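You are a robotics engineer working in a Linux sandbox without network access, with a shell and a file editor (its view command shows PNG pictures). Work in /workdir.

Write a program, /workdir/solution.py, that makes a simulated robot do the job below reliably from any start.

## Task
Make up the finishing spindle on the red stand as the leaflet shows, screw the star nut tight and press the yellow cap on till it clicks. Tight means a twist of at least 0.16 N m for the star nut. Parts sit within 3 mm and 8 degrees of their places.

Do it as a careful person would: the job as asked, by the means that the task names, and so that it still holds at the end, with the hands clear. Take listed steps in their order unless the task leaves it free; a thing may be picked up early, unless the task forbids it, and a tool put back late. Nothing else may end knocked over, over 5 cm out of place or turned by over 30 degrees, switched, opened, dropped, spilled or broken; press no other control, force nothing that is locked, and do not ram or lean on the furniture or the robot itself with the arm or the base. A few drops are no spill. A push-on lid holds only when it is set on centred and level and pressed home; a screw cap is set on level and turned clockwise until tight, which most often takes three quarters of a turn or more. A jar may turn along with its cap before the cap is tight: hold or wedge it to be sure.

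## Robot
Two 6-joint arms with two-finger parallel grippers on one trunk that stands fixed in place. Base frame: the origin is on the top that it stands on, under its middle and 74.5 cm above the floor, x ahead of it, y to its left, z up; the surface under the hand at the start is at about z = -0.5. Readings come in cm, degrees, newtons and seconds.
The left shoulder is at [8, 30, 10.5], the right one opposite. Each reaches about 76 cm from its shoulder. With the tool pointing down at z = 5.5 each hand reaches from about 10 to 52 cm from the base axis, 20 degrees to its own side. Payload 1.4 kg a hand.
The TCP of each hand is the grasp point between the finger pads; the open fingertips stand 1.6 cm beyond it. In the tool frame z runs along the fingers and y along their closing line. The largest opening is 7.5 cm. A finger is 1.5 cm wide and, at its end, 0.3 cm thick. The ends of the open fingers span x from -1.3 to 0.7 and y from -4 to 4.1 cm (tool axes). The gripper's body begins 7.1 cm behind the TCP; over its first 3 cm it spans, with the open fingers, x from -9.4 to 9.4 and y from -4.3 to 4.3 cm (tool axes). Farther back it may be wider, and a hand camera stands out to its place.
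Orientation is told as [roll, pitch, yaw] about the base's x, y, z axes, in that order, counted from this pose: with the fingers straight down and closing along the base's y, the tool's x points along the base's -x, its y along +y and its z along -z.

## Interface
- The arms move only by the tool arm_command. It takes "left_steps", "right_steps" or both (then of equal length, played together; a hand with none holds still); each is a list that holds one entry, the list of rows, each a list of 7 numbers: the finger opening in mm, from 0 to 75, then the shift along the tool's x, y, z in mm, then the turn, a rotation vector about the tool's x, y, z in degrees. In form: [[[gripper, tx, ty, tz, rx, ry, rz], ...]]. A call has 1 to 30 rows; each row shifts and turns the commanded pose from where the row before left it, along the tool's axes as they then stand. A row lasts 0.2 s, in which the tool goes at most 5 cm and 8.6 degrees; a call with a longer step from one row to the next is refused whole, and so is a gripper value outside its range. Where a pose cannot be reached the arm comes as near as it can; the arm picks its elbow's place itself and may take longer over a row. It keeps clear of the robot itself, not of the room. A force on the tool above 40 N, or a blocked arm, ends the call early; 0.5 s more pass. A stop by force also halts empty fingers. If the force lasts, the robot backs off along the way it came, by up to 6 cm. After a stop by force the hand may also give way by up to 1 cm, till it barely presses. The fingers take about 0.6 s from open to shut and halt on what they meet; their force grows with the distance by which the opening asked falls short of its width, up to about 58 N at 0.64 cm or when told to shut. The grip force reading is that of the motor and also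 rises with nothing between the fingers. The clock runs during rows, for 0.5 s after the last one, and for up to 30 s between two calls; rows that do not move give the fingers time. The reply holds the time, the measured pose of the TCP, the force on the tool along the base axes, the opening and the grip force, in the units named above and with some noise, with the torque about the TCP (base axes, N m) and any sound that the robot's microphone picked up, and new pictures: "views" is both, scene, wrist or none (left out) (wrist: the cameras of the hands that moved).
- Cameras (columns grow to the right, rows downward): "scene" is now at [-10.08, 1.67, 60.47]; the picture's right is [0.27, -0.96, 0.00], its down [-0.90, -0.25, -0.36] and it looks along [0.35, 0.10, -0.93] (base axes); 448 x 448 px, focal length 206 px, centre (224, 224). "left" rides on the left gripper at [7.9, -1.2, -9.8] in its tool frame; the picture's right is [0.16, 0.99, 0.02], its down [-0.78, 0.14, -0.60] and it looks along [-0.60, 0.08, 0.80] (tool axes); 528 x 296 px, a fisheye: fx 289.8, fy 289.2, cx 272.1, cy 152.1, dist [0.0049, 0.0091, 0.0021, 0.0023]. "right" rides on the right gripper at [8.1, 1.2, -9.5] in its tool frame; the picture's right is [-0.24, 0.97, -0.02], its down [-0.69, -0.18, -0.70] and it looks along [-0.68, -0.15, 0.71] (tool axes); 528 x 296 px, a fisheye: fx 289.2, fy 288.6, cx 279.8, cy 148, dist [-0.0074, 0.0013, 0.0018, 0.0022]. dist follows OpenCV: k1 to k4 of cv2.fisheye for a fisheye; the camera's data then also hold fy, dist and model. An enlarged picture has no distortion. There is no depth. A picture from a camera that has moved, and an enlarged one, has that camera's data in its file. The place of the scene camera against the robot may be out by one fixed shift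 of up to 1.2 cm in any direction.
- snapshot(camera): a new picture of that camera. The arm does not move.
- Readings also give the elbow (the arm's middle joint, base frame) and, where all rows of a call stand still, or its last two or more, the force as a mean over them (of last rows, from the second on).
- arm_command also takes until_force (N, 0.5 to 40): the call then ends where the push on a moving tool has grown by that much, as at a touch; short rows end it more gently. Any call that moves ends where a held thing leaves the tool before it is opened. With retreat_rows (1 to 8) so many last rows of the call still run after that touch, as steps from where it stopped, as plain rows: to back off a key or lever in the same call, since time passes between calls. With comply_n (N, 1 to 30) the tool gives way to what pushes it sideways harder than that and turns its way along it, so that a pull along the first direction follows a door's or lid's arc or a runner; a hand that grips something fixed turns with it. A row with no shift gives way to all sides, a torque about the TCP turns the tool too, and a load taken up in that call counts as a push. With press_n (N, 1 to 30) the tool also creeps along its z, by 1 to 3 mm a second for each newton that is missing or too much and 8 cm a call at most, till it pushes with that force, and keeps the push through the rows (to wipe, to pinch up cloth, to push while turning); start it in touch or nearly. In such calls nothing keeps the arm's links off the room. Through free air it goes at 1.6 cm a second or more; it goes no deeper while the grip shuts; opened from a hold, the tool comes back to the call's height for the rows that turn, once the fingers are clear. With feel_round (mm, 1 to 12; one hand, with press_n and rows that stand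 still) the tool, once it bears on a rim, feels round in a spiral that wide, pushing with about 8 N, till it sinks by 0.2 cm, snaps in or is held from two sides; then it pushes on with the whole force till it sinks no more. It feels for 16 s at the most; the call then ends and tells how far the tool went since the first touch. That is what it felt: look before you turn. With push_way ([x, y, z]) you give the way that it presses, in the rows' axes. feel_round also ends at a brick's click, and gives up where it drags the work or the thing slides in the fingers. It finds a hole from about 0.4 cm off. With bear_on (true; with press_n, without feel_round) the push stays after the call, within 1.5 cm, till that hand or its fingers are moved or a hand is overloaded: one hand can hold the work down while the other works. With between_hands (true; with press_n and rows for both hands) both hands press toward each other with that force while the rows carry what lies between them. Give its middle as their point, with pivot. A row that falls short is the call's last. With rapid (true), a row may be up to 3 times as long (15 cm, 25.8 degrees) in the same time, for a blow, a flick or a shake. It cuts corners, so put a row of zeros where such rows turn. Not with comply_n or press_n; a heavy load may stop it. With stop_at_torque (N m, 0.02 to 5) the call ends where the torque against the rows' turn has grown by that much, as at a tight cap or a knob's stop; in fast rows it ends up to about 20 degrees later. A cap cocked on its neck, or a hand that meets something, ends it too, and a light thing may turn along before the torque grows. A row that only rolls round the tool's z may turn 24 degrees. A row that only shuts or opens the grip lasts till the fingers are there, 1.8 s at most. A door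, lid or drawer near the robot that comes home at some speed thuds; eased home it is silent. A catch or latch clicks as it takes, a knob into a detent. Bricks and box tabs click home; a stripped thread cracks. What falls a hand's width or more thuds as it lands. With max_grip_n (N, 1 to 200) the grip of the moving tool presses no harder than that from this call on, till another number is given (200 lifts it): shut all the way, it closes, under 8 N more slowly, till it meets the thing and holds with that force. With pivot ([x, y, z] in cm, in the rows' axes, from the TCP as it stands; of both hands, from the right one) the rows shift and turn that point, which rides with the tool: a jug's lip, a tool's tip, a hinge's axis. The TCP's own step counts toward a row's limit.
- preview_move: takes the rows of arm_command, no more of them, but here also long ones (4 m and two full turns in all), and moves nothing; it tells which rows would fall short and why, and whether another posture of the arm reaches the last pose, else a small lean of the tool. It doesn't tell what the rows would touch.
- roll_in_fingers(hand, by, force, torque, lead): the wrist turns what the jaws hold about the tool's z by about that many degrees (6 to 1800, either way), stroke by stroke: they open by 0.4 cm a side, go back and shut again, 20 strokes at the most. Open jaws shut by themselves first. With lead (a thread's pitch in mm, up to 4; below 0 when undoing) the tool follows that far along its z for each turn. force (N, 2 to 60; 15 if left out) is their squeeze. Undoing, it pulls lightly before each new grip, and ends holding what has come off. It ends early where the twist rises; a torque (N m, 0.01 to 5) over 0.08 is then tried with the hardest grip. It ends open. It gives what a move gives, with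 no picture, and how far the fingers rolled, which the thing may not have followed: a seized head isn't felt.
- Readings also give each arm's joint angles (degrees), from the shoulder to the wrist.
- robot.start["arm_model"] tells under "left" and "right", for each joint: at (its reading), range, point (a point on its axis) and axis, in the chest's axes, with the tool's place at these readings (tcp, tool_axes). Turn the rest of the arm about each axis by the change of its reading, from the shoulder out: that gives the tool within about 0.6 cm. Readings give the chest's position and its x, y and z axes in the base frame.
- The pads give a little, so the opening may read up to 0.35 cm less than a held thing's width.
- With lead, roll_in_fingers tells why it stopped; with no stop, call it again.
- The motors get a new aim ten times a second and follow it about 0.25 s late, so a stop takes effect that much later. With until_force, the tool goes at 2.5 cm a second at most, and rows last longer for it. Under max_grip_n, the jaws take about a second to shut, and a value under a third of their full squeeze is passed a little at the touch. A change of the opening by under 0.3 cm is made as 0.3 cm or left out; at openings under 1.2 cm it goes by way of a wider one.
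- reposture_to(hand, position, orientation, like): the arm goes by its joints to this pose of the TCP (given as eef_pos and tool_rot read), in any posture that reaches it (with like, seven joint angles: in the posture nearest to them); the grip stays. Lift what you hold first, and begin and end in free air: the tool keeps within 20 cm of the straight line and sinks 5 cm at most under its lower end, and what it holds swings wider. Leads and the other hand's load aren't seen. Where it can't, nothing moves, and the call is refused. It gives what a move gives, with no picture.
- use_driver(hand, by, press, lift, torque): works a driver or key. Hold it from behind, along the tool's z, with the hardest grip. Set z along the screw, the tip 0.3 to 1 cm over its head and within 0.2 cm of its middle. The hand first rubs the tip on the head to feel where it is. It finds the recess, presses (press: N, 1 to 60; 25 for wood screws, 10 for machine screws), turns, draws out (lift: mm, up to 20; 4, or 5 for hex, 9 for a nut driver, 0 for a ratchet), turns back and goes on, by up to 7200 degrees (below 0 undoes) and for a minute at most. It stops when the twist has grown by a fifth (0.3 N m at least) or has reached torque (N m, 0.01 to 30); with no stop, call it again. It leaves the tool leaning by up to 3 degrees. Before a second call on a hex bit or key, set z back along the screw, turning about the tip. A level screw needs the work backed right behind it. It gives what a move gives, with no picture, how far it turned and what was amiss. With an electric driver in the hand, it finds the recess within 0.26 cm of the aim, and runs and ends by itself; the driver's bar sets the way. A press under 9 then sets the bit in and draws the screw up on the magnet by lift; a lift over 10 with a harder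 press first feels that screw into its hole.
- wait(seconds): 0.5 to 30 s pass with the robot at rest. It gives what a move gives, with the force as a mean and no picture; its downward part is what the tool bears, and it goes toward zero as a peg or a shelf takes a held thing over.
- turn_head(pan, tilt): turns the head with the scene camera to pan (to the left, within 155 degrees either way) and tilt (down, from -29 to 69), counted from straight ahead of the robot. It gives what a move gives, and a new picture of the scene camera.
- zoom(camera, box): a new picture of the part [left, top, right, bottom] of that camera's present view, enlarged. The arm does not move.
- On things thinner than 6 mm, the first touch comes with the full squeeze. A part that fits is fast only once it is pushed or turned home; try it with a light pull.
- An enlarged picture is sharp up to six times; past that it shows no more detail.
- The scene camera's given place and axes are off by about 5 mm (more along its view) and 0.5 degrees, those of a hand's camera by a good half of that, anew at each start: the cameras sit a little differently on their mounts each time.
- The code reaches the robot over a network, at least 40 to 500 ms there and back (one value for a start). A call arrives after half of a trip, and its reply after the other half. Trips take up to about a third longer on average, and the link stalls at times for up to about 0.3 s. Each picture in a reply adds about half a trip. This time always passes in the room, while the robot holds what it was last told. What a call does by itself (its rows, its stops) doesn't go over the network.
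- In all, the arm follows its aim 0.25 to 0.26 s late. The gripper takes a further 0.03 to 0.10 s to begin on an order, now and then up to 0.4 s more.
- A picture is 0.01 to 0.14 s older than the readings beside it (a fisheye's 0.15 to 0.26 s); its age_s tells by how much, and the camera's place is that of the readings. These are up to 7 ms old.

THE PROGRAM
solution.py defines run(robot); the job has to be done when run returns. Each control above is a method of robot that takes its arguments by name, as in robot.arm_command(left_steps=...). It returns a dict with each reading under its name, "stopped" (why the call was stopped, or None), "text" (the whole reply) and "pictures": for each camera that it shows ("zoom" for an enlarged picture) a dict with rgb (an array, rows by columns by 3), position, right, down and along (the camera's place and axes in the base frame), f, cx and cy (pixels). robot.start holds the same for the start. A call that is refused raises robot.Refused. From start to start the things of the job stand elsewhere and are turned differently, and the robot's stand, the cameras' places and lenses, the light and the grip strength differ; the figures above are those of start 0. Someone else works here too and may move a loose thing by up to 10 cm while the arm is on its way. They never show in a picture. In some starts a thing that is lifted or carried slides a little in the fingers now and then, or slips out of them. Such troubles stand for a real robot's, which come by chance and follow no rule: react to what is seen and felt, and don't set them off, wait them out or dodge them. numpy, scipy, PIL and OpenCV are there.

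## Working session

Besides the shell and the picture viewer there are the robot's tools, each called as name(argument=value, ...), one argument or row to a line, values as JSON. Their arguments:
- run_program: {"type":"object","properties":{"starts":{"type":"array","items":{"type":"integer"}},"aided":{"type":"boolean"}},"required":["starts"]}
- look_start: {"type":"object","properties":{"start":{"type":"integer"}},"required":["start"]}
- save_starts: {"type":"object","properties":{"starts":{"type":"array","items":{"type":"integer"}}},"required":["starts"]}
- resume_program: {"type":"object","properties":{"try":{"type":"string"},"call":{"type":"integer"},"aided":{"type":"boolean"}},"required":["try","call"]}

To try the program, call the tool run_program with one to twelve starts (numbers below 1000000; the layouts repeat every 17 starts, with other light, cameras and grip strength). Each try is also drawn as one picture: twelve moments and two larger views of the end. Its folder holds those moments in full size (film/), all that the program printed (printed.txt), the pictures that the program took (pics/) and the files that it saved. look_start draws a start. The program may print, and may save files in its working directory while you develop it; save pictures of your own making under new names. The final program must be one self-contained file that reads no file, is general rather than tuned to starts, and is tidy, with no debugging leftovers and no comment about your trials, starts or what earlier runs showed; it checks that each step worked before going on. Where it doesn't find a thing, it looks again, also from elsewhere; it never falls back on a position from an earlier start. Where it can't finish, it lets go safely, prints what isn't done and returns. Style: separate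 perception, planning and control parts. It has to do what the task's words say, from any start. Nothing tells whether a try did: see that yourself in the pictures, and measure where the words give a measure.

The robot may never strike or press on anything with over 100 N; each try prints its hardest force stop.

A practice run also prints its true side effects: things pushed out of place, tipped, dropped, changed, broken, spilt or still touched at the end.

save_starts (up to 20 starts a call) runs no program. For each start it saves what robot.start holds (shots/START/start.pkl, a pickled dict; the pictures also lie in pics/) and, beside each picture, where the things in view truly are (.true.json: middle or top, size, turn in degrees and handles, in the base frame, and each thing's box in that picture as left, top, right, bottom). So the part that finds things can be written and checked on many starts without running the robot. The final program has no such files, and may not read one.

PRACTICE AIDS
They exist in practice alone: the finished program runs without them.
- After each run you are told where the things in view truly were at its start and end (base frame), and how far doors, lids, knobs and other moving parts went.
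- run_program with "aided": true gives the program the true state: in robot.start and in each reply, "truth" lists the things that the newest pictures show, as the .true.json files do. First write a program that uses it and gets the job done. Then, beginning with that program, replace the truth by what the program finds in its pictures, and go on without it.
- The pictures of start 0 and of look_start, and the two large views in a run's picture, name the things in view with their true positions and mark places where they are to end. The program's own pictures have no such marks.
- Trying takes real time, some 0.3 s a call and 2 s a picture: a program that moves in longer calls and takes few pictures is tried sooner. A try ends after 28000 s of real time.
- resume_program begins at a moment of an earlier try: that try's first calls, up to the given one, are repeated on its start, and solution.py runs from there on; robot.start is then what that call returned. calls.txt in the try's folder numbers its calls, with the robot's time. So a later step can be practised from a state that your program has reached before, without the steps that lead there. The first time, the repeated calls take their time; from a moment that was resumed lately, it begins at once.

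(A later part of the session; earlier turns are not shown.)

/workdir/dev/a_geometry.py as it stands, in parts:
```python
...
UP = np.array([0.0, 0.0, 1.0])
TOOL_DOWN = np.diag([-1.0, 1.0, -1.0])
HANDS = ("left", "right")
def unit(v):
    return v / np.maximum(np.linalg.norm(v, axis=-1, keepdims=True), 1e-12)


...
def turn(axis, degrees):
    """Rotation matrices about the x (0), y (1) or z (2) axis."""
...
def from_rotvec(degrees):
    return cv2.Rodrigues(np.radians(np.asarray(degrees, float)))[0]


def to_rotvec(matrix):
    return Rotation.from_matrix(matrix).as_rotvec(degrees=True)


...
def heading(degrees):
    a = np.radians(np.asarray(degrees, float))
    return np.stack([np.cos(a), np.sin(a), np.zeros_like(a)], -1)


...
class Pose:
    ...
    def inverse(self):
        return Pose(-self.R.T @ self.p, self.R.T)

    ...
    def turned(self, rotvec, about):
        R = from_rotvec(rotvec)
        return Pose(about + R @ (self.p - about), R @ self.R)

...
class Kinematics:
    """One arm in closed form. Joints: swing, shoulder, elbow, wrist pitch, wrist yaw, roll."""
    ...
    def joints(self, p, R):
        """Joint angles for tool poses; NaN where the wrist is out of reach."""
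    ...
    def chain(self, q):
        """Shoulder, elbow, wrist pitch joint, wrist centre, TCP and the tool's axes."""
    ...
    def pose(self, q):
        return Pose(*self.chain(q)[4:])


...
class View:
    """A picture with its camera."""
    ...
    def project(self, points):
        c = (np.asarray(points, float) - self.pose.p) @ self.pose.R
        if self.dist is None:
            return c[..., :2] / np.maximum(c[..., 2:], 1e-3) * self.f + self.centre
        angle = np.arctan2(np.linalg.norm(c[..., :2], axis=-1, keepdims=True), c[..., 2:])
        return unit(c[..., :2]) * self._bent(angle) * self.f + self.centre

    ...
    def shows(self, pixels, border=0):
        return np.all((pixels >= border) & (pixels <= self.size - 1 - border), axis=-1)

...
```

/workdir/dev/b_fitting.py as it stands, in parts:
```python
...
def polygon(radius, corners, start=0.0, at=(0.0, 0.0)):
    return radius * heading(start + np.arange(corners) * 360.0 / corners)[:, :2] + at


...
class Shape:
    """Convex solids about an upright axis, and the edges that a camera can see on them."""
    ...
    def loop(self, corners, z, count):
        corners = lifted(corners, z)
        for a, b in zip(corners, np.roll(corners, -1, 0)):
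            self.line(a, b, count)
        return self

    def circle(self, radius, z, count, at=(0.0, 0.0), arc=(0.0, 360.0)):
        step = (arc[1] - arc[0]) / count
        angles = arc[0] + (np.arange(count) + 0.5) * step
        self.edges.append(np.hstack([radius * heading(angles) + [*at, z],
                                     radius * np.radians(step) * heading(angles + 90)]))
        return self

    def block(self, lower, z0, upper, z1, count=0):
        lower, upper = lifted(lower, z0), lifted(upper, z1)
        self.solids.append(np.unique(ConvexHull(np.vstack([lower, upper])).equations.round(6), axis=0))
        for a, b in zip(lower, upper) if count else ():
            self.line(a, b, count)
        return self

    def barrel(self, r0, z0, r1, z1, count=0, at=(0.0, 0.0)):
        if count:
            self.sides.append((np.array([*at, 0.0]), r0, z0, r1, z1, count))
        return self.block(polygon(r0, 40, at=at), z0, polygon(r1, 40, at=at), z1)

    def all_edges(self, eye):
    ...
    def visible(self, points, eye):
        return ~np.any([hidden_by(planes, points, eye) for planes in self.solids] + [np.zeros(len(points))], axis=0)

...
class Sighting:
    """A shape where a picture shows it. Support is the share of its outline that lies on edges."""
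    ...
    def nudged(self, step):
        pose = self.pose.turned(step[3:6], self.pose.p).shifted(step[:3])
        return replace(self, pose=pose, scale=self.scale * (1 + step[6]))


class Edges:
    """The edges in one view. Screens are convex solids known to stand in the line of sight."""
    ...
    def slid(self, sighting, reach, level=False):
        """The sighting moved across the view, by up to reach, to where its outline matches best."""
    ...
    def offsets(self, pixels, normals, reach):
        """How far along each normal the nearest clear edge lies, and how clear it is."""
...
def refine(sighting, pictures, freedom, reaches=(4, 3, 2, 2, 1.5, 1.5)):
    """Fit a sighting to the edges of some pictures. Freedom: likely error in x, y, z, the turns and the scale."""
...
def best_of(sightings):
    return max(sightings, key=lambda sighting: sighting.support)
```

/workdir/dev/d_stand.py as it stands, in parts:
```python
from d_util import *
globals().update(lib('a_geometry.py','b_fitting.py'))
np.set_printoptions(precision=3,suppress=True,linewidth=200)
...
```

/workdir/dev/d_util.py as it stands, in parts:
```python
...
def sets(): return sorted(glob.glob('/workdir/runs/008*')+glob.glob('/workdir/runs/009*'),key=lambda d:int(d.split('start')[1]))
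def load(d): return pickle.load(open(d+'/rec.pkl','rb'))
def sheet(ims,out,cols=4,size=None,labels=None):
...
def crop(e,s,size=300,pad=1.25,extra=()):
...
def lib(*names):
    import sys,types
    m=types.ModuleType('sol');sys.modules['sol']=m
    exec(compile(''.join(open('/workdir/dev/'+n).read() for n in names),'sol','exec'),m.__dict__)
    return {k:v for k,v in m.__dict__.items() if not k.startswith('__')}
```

```bash
cd /workdir/dev; cat > d_tip.py <<'E'
from d_util import *
globals().update(lib('a_geometry.py','b_fitting.py'))
np.set_printoptions(precision=3,suppress=True,linewidth=200)
def mk(hr,hz,hr2,tz,tr,ez,er):
    s=Shape().block(polygon(hr,6),-12,polygon(hr,6),hz,24).loop(polygon(hr,6),hz,6).block(polygon(hr,6),hz,polygon(hr2,6),tz,5)
    return s.barrel(tr,tz,tr,ez,24).circle(tr,ez,32).barrel(tr,ez,er,0).circle(er,0,40).circle(tr,tz,32)
d0=np.array([.95,-4.2,.62,-3.6,.58,-.2,.48]);sh=mk(*d0);obs=[];tip=np.array([25.1,-3.5,21.85]);sc=.991
for d in sorted(glob.glob('/workdir/runs/011*')):
    for r in load(d)['rec'][1:]:
        if 'fingers' in r['tag']:continue
        v=View(r['pic']);e2=Edges(v,blur=2.2)
        ray=unit(tip-v.pose.p)
        c=[e2.slid(Sighting(sh,Pose(tip+ray*k,turn(2,5)).turned(ray*a,tip),sc),1.8) for k in (-.8,0,.8) for a in (-4,0,4)]
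        e=Edges(v,blur=1.2)
        s=best_of([refine(refine(x,[e2],[1,1,1,4,4,4,0],(10,8,6,5)),[e],[1,1,1,4,4,4,0]) for x in sorted(c,key=lambda s:-s.support)[:2]])
        e.grain=None;obs.append([v,s,r,d])
print(np.percentile([o[1].support for o in obs],[0,5,10,25,50,100]))
for it in range(4):
    sh=mk(*d0);shs=[mk(*(d0+.01*v)) for v in np.eye(len(d0))];H=np.eye(len(d0))*10.;H[1,1]=1e10;g=np.zeros(len(d0))
    for o in obs[::1 if it==3 else 4]:
        v,s=o[:2];e=Edges(v,blur=1.2);s=refine(replace(s,shape=sh),[e],[1,1,1,4,4,4,0],(5,3,2,2));o[1]=s
        if s.support<.35:continue
        eye=s.pose.inverse()(e.view.pose.p)/s.scale;E=sh.all_edges(eye);vis=sh.visible(E[:,:3],eye)
        px=e.view.project(s.pose(E[vis,:3]*s.scale));n=unit((e.view.project(s.pose((E[vis,:3]+E[vis,3:]*.01)*s.scale))-px)[:,::-1]*[1,-1])
        off,cl=e.offsets(px,n,[5,4,3,2][it]);w=cl/np.sqrt(1+(off/(3 if it<2 else 1))**2)*v.shows(px,3)
        J=np.stack([((e.view.project(s.pose(x.all_edges(eye)[vis,:3]*s.scale))-px)*n).sum(1)/.01 for x in shs],1)*w[:,None]
        N=np.stack([((e.view.project(s.nudged(.01*u).pose(E[vis,:3]*s.scale))-px)*n).sum(1)/.01 for u in np.eye(7)[:6]],1)*w[:,None]
        J=J-N@np.linalg.lstsq(N,J,rcond=None)[0];H+=J.T@J;g+=J.T@(off*w)
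    if it<3:d0=d0+np.linalg.solve(H,g)
    print(d0)
print(np.percentile([o[1].support for o in obs],[0,5,10,25,50,100]))
pickle.dump([dict(run=d,tag=r['tag'],read=r['read'],qc=r['qc'],cam=(v.pose.p,v.pose.R),p=s.pose.p,R=s.pose.R,sup=s.support) for v,s,r,d in obs],open('tipobs.pkl','wb'))
obs.sort(key=lambda o:o[1].support)
sheet([crop(Edges(o[0]),o[1],400,1.05) for o in [obs[i] for i in (0,3,8,14,25,60,120,-1)]],'b.png',4)
E
time python d_tip.py
```

```text
[0.334 0.403 0.424 0.466 0.514 0.76 ]
[ 0.994 -4.2    0.644 -3.656  0.596 -0.195  0.491]
[ 1.011 -4.2    0.663 -3.687  0.605 -0.191  0.498]
[ 1.02  -4.2    0.668 -3.692  0.611 -0.192  0.505]
[ 1.02  -4.2    0.668 -3.692  0.611 -0.192  0.505]
[0.271 0.414 0.471 0.553 0.647 0.786]
real	0m42.003s
user	0m42.020s
sys	0m0.161s
```

View /workdir/pics/b.png

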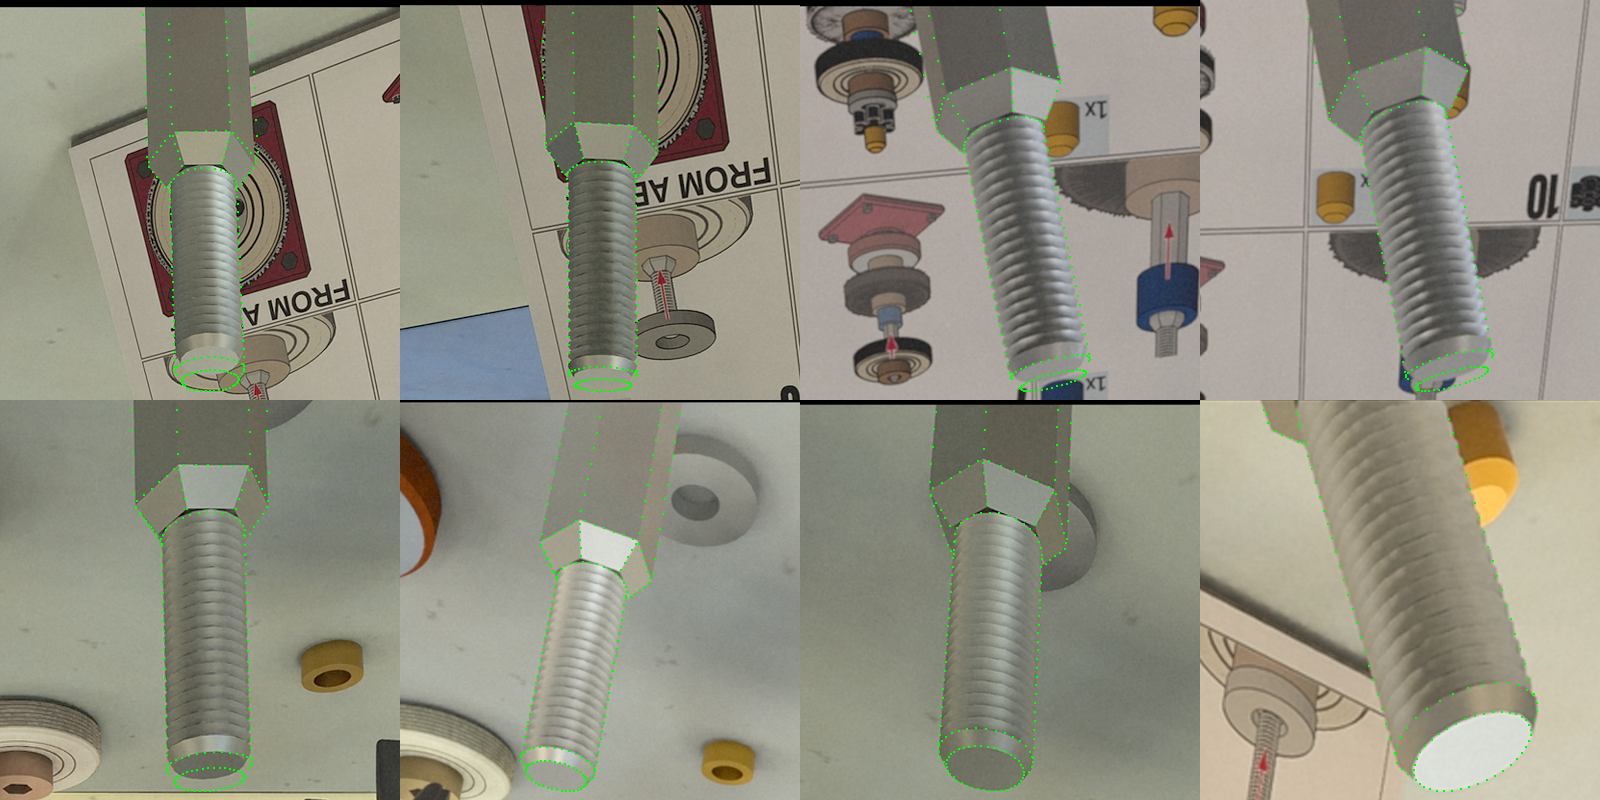

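```bash
cd /workdir/dev; sed -i 's/\[.95,-4.2,.62,-3.6,.58,-.2,.48\]/[.98,-3.85,.64,-3.35,.59,-.2,.49]/; s/H\[1,1\]=1e10/H[4,4]=1e10/' d_tip.py; python d_tip.py
cat > d_err.py <<'E'
from d_util import *
globals().update(lib('a_geometry.py'))
from scipy.optimize import least_squares
np.set_printoptions(precision=2,suppress=True,linewidth=200)
O=pickle.load(open('tipobs.pkl','rb'))
for run in sorted({o['run'] for o in O}):
  for h in HANDS:
    k=Kinematics(h);os=[o for o in O if o['run']==run and o['tag'].startswith(h)]
    rd=[Pose(np.array(o['read'][h+'_eef_pos']),Rotation.from_euler('xyz',o['read'][h+'_tool_rot'],degrees=True).as_matrix()@TOOL_DOWN) for o in os]
    Cs=[r.inverse()@Pose(*o['cam']) for r,o in zip(rd,os)];C=Pose(np.median([c.p for c in Cs],0),Rotation.from_matrix([c.R for c in Cs]).mean().as_matrix())
    rd=[Pose(*o['cam'])@C.inverse() for o in os]
    q=np.array([k.joints(r.p,r.R) for r in rd]);lag=np.array([o['qc'] for o in os])-q;lag-=lag.mean(0)
    X=[r.inverse()@Pose(o['p'],o['R']) for r,o in zip(rd,os)]
    if run.endswith('15'):
        for o in os[:9]:print(o['tag'],o['p'],to_rotvec(o['R']),round(o['sup'],2))
    def res(x,mode):
        out=[]
        for qi,li,Xi in zip(q,lag,X):
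            E=Pose(x[12:15],from_rotvec(x[15:18]))
            Xi=Pose(C.p+(Xi.p-C.p)*(1+x[18]/100),Xi.R)
            sh,el,kn,wr,tcp,R=k.chain(qi);o=heading(qi[0]);t=np.cross(UP,o);m=wr+R[:,2]*8
            g=np.array([0,(m-sh)@o/30,(m-el)@o/30,(m-kn)@o/10,np.cross(m-wr,-UP)@unit(np.cross(t,R[:,2]))/10,0])
            T=k.pose(qi+x[6:12]*(mode>0)+(mode>1)*x[19:25]*np.tanh(li/.5)+(mode>2)*x[25:31]*g)@E@Xi
            out.append(np.r_[(T.p-x[:3])/.05,(to_rotvec(T.R)-x[3:6]*[0,0,1])/1.0])
        return np.r_[np.ravel(out),x[6:12]/3,x[12:15]/.7,x[15:18]/3,x[18]/5,x[19:31]/1]
    for mode in range(4):
        x0=np.zeros(31);x0[:3]=25,-3.5,22;x0[5]=5
        r=least_squares(res,x0,args=(mode,),loss='soft_l1');e=r.fun[:len(X)*6].reshape(-1,6);x=r.x
        print(run[-2:],h,mode,'mm',np.median(abs(e[:,:3]),0)*.5*1.5,'deg',np.median(abs(e[:,3:]),0)*1.5,*((x[:3],x[5].round(1),'dq',x[6:12],'E',x[12:18],x[18].round(1),'bl',x[19:25]) if mode==2 else ()))
E
python d_err.py
```

```text
[0.346 0.462 0.486 0.53  0.579 0.788]
[ 0.987 -3.895  0.647 -3.406  0.59  -0.196  0.5  ]
[ 0.989 -3.915  0.644 -3.43   0.59  -0.193  0.503]
[ 0.989 -3.93   0.638 -3.445  0.59  -0.194  0.501]
[ 0.989 -3.93   0.638 -3.445  0.59  -0.194  0.501]
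[0.353 0.46  0.48  0.542 0.617 0.774]
left side [24.93 -3.24 22.44] [-2.67  3.86  7.61] 0.72
left side [25.21 -3.27 22.76] [-2.67  3.28  7.03] 0.63
left side [25.32 -3.33 22.88] [-2.4   2.71  7.5 ] 0.61
left side [25.1  -3.21 22.72] [-2.52  3.09  7.47] 0.63
left side [24.94 -3.1  22.51] [-2.59  3.65  7.97] 0.71
left side [24.82 -2.95 22.22] [-2.56  4.46  8.28] 0.66
left side [24.5  -2.82 21.8 ] [-4.83  0.47  7.31] 0.47
left side [24.8  -2.89 22.04] [-5.5   0.81  7.32] 0.56
left side [25.03 -3.08 22.48] [-2.89  3.9   8.09] 0.72
15 left 0 mm [0.96 0.76 2.27] deg [1.91 1.75 0.77]
15 left 1 mm [0.61 0.66 0.89] deg [2.51 2.43 0.68]
15 left 2 mm [0.53 0.43 0.63] deg [2.61 2.45 0.75] [25.72 -1.24 24.05] 6.4 dq [ 0.73  1.11 -3.47  4.19 -2.08  2.01] E [-0.45  0.09 -1.02  0.11  0.96  1.81] -0.4 bl [-0.23 -0.06 -0.02 -0.14 -0.14  0.07]
15 left 3 mm [0.61 0.44 0.68] deg [2.91 2.42 0.73]
right side [26.24 -2.86 22.04] [-2.05  0.77  3.49] 0.65
right side [26.38 -3.   22.19] [-1.63  0.73  3.79] 0.68
right side [26.36 -3.12 22.41] [-1.04  0.23  3.8 ] 0.66
right side [26.42 -3.08 22.21] [-1.4   0.95  4.01] 0.64
right side [26.34 -3.01 22.05] [-1.92  0.8   3.36] 0.63
right side [26.28 -2.95 21.97] [-1.93  0.78  3.34] 0.76
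right side [26.25 -2.79 21.82] [-1.77  0.67 -3.68] 0.73
right side [26.22 -2.87 21.93] [-2.14  0.67  5.05] 0.77
right side [26.3  -2.91 22.04] [-2.01  0.59  3.27] 0.66
15 right 0 mm [0.48 0.7  1.27] deg [0.73 0.88 0.56]
15 right 1 mm [0.46 0.53 0.31] deg [0.31 0.62 0.38]
15 right 2 mm [0.26 0.37 0.25] deg [0.32 0.62 0.43] [25.37 -2.25 22.85] 6.2 dq [ 0.11 -0.21 -0.83 -0.24 -2.77 -0.54] E [ 0.07  0.2  -0.09  0.45 -0.52 -0.83] -1.2 bl [-0.18 -0.03 -0.05 -0.06 -0.13 -0.07]
15 right 3 mm [0.26 0.33 0.25] deg [0.31 0.62 0.42]
32 left 0 mm [0.75 0.97 2.35] deg [2.31 0.94 0.95]
32 left 1 mm [0.66 0.8  0.71] deg [1.74 1.38 0.79]
32 left 2 mm [0.41 0.8  0.58] deg [1.77 1.34 0.8 ] [27.43 -0.68 22.6 ] 8.5 dq [ 3.56  1.43 -0.42  1.77 -2.05  1.95] E [-0.97 -0.16 -0.37  1.46  1.1   2.32] 0.7 bl [-0.13 -0.    0.02 -0.08 -0.16 -0.  ]
32 left 3 mm [0.53 0.82 0.64] deg [1.77 1.26 0.86]
32 right 0 mm [0.5  1.07 1.64] deg [0.55 1.03 1.21]
32 right 1 mm [0.5  0.86 0.54] deg [0.35 0.41 1.37]
32 right 2 mm [0.47 0.55 0.44] deg [0.33 0.48 1.09] [27.52 -3.86 23.35] 2.4 dq [-4.33 -0.33 -0.3  -0.75 -2.85 -0.76] E [-0.71 -0.02 -0.72  0.23 -0.33 -0.74] -1.1 bl [-0.13 -0.05 -0.03 -0.15 -0.31 -0.35]
32 right 3 mm [0.53 0.46 0.48] deg [0.33 0.49 1.08]
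49 left 0 mm [0.83 0.62 2.49] deg [0.87 1.5  1.22]
49 left 1 mm [0.67 0.68 1.29] deg [0.77 1.58 1.21]
49 left 2 mm [0.56 0.48 1.16] deg [0.88 1.41 1.17] [25.68 -1.31 23.11] 6.2 dq [ 0.51  0.87 -0.96  2.5  -2.14  1.81] E [-0.63 -0.01 -0.73 -0.38 -0.55  1.83] -0.5 bl [-0.18 -0.06 -0.08 -0.18 -0.17  0.03]
49 left 3 mm [0.61 0.55 0.8 ] deg [0.85 1.39 1.06]
49 right 0 mm [0.57 0.7  1.25] deg [1.56 1.6  0.75]
49 right 1 mm [0.61 0.52 0.74] deg [1.04 1.24 0.61]
49 right 2 mm [0.47 0.5  0.72] deg [1.05 1.36 0.66] [26.26 -3.05 23.68] 4.1 dq [-1.97  0.84 -3.15  1.63 -3.07 -0.81] E [-0.51 -0.16 -0.08  0.85 -0.96 -0.59] -1.9 bl [-0.22 -0.05 -0.04 -0.14 -0.28 -0.19]
49 right 3 mm [0.49 0.48 0.73] deg [1.01 1.3  0.64]
```

```bash
cd /workdir
cd dev; python - <<'E'
from d_util import *
globals().update(lib('a_geometry.py'))
np.set_printoptions(precision=2,suppress=True,linewidth=200)
ims=[]
for d in sorted(glob.glob('/workdir/runs/011*'))[:1]:
  for r in load(d)['rec']:
    if 'fingers' in r['tag']:
        h=r['tag'].split()[0];v=View(r['pic']);rd=r['read'];w=rd[h+'_grip_width']
        if not (1<w<5):continue
        T=Pose(np.array(rd[h+'_eef_pos']),Rotation.from_euler('xyz',rd[h+'_tool_rot'],degrees=True).as_matrix()@TOOL_DOWN)
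        im=(255*(v.rgb/255.)**.6).astype(np.uint8)
        for s in(-1,1):
            for p in ([.7,s*w/2,1.6],[0,s*w/2,1.6],[.7,s*w/2,0],[.7,s*w/2,-2],[.7,s*w/2,-4]):
                cv2.circle(im,tuple(v.project(T(p)).round().astype(int).tolist()),2,(0,255,0),-1)
        ims.append(im[130:])
sheet(ims,'a.png',4,size=420)
# joint stiffness from force readings
O=pickle.load(open('tipobs.pkl','rb'))
for run in sorted({o['run'] for o in O}):
  for h in HANDS:
    k=Kinematics(h);L=[];T=[]
    for o in O:
        if o['run']!=run or not o['tag'].startswith(h):continue
        rd=o['read'];P=Pose(np.array(rd[h+'_eef_pos']),Rotation.from_euler('xyz',rd[h+'_tool_rot'],degrees=True).as_matrix()@TOOL_DOWN);q=k.joints(P.p,P.R);P=k.pose(q)
        J=np.array([np.r_[(k.pose(q+e*.01).p-P.p)/100/np.radians(.01),to_rotvec(k.pose(q+e*.01).R@P.R.T)/.01] for e in np.eye(6)])
        T.append(J@np.r_[rd[h+'_contact_force'],rd[h+'_moment']]);L.append(np.radians(o['qc']-q))
    L=np.array(L);T=np.array(T);print(h,np.array([np.polyfit(L[:,j],-T[:,j],1)[0] for j in range(6)]),np.degrees(L.std(0)))
D=load(sets()[6]);v=View([r for r in D['rec'] if r['tag']=='leaf1'][0]['pic'])
g=(v.rgb.min(2)>150).astype(np.uint8);c=max(cv2.findContours(g,0,1)[0],key=cv2.contourArea);q=cv2.approxPolyDP(cv2.convexHull(c),8,True)[:,0].astype(np.float32);print(q)
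q=q[np.argsort(np.arctan2(*(q-q.mean(0)).T[::-1]))]
im=cv2.warpPerspective(v.rgb,cv2.getPerspectiveTransform(q,np.float32([[0,0],[1000,0],[1000,760],[0,760]])),(1000,760),flags=cv2.INTER_CUBIC);sheet([im],'b.png',1)
from scipy.optimize import least_squares
def res(x):
    P=Pose(np.array([x[0],x[1],-.6]),turn(2,x[2])@turn(1,x[3]));return (v.project(P(np.array([[0,.5,x[5]],[0,-.5,x[5]],[0,-.5,0],[0,.5,0]])*x[4]))-q).ravel()
r=least_squares(res,[47,-4,0,35,39,.76]);print(r.x,r.x[5],r.fun)
E
```

```text
left [ 82.99 -53.55 121.76 -53.1   -0.9    8.76] [0.28 1.07 1.12 1.15 1.2  1.05]
right [ 60.27 -47.16 105.94 -32.21  -9.13   8.17] [0.5  0.93 1.12 1.07 1.18 0.96]
left [ 89.61 -57.57 129.37 -48.22  -1.45   9.14] [0.29 1.01 1.07 1.15 1.21 1.06]
right [ 53.45 -46.03 107.74 -34.51  -7.47   8.62] [0.56 1.01 1.14 1.15 1.21 0.96]
left [ 95.89 -57.84 113.09 -48.67  -2.44   9.09] [0.32 1.07 1.23 1.12 1.26 1.07]
right [ 43.16 -50.06 108.85 -29.44  -6.31   7.23] [0.58 0.96 1.14 1.12 1.27 1.01]
[[423. 102.]
 [377. 375.]
 [ 56. 368.]
 [ 31.  95.]]
[45.89 -3.48 -1.66 30.17 38.55  0.71] 0.7136768714784765 [ 0.11  0.22  0.09 -0.21 -0.11  0.08 -0.13 -0.08]
```

View /workdir/pics/a.png

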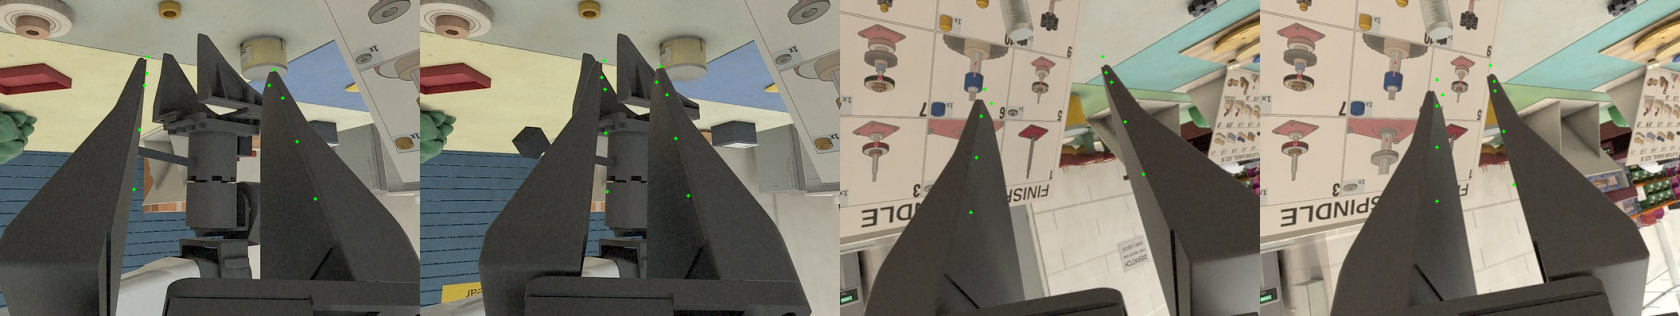

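View /workdir/pics/b.png

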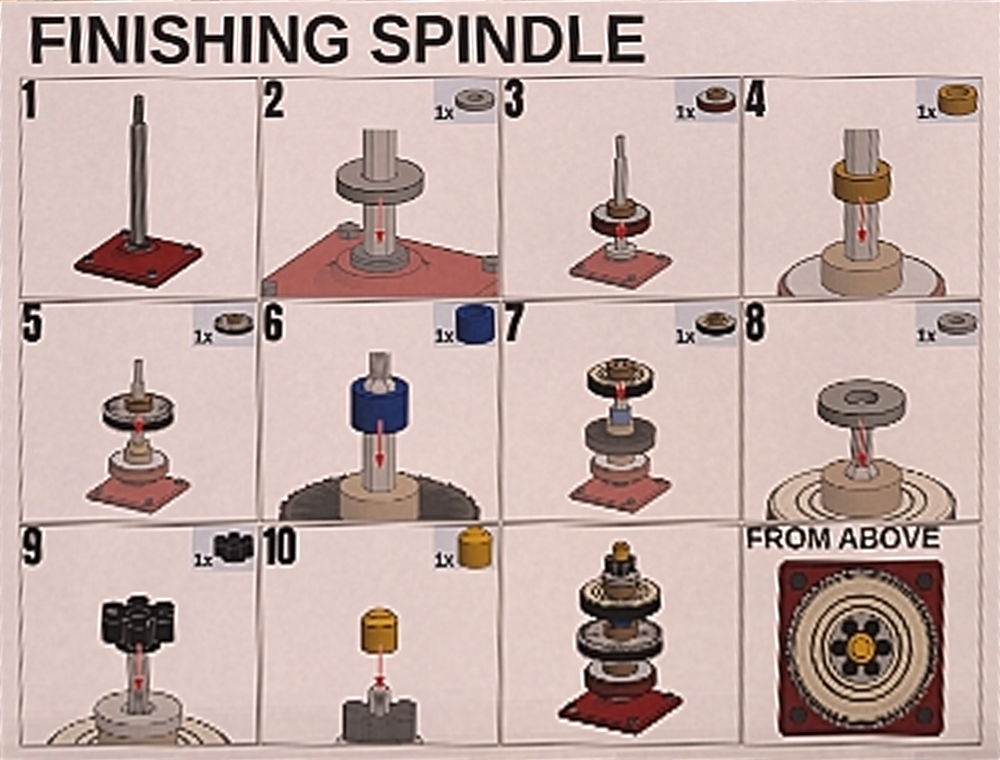

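```bash
cd /workdir && ls -la . dev runs | head -120
```

```text
.:
total 48
drwxr-xr-x  7 agent agent  4096 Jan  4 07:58 .
drwxr-xr-x 22 root  root   4096 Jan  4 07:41 ..
drwxr-xr-x  2 agent agent  4096 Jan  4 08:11 dev
-rw-r--r--  1 agent agent   664 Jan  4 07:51 mont.py
drwxr-xr-x  2 agent agent  4096 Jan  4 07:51 pics
drwxr-xr-x 32 agent agent  4096 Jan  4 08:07 runs
drwxr-xr-x 34 agent agent  4096 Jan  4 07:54 shots
-rw-r--r--  1 agent agent 11447 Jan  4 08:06 solution.py
drwxr-xr-x  3 agent agent  4096 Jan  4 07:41 start0

dev:
total 388
drwxr-xr-x 2 agent agent   4096 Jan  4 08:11 .
drwxr-xr-x 7 agent agent   4096 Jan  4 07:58 ..
-rw-r--r-- 1 agent agent   7262 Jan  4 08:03 a_geometry.py
-rw-r--r-- 1 agent agent  10518 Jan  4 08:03 b_fitting.py
-rw-r--r-- 1 agent agent   2010 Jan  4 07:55 base0.py
-rw-r--r-- 1 agent agent   2976 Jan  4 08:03 d_dims.py
-rw-r--r-- 1 agent agent   2005 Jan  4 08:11 d_err.py
-rw-r--r-- 1 agent agent   3331 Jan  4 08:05 d_stand.py
-rw-r--r-- 1 agent agent   2523 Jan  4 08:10 d_tip.py
-rw-r--r-- 1 agent agent   2017 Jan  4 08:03 d_util.py
-rw-r--r-- 1 agent agent    796 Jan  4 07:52 kin0.py
-rw-r--r-- 1 agent agent 335133 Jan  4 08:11 tipobs.pkl
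-rw-r--r-- 1 agent agent   2582 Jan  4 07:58 x_base.py

runs:
total 128
drwxr-xr-x 32 agent agent 4096 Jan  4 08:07 .
drwxr-xr-x  7 agent agent 4096 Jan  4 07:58 ..
drwxr-xr-x  3 agent agent 4096 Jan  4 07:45 002_start0
drwxr-xr-x  4 agent agent 4096 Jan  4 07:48 003_start1
drwxr-xr-x  4 agent agent 4096 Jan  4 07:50 004_start6
drwxr-xr-x  4 agent agent 4096 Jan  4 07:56 006_start6
drwxr-xr-x  4 agent agent 4096 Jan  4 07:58 007_start5
drwxr-xr-x  4 agent agent 4096 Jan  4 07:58 007_start6
drwxr-xr-x  4 agent agent 4096 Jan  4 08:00 008_start0
drwxr-xr-x  4 agent agent 4096 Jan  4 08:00 008_start1
drwxr-xr-x  4 agent agent 4096 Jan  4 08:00 008_start11
drwxr-xr-x  4 agent agent 4096 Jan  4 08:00 008_start12
drwxr-xr-x  4 agent agent 4096 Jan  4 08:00 008_start2
drwxr-xr-x  4 agent agent 4096 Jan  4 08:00 008_start3
drwxr-xr-x  4 agent agent 4096 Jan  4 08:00 008_start4
drwxr-xr-x  4 agent agent 4096 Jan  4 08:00 008_start5
drwxr-xr-x  4 agent agent 4096 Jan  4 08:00 008_start6
drwxr-xr-x  4 agent agent 4096 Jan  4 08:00 008_start7
drwxr-xr-x  4 agent agent 4096 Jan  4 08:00 008_start8
drwxr-xr-x  4 agent agent 4096 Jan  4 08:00 008_start9
drwxr-xr-x  4 agent agent 4096 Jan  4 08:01 009_start1002
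drwxr-xr-x  4 agent agent 4096 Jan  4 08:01 009_start1003
drwxr-xr-x  4 agent agent 4096 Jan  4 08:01 009_start123456
drwxr-xr-x  4 agent agent 4096 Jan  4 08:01 009_start13
drwxr-xr-x  4 agent agent 4096 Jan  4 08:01 009_start14
drwxr-xr-x  4 agent agent 4096 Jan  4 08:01 009_start15
drwxr-xr-x  4 agent agent 4096 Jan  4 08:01 009_start16
drwxr-xr-x  4 agent agent 4096 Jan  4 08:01 009_start5006
drwxr-xr-x  4 agent agent 4096 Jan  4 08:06 010_start6
drwxr-xr-x  4 agent agent 4096 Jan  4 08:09 011_start15
drwxr-xr-x  4 agent agent 4096 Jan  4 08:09 011_start32
drwxr-xr-x  4 agent agent 4096 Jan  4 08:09 011_start49
```

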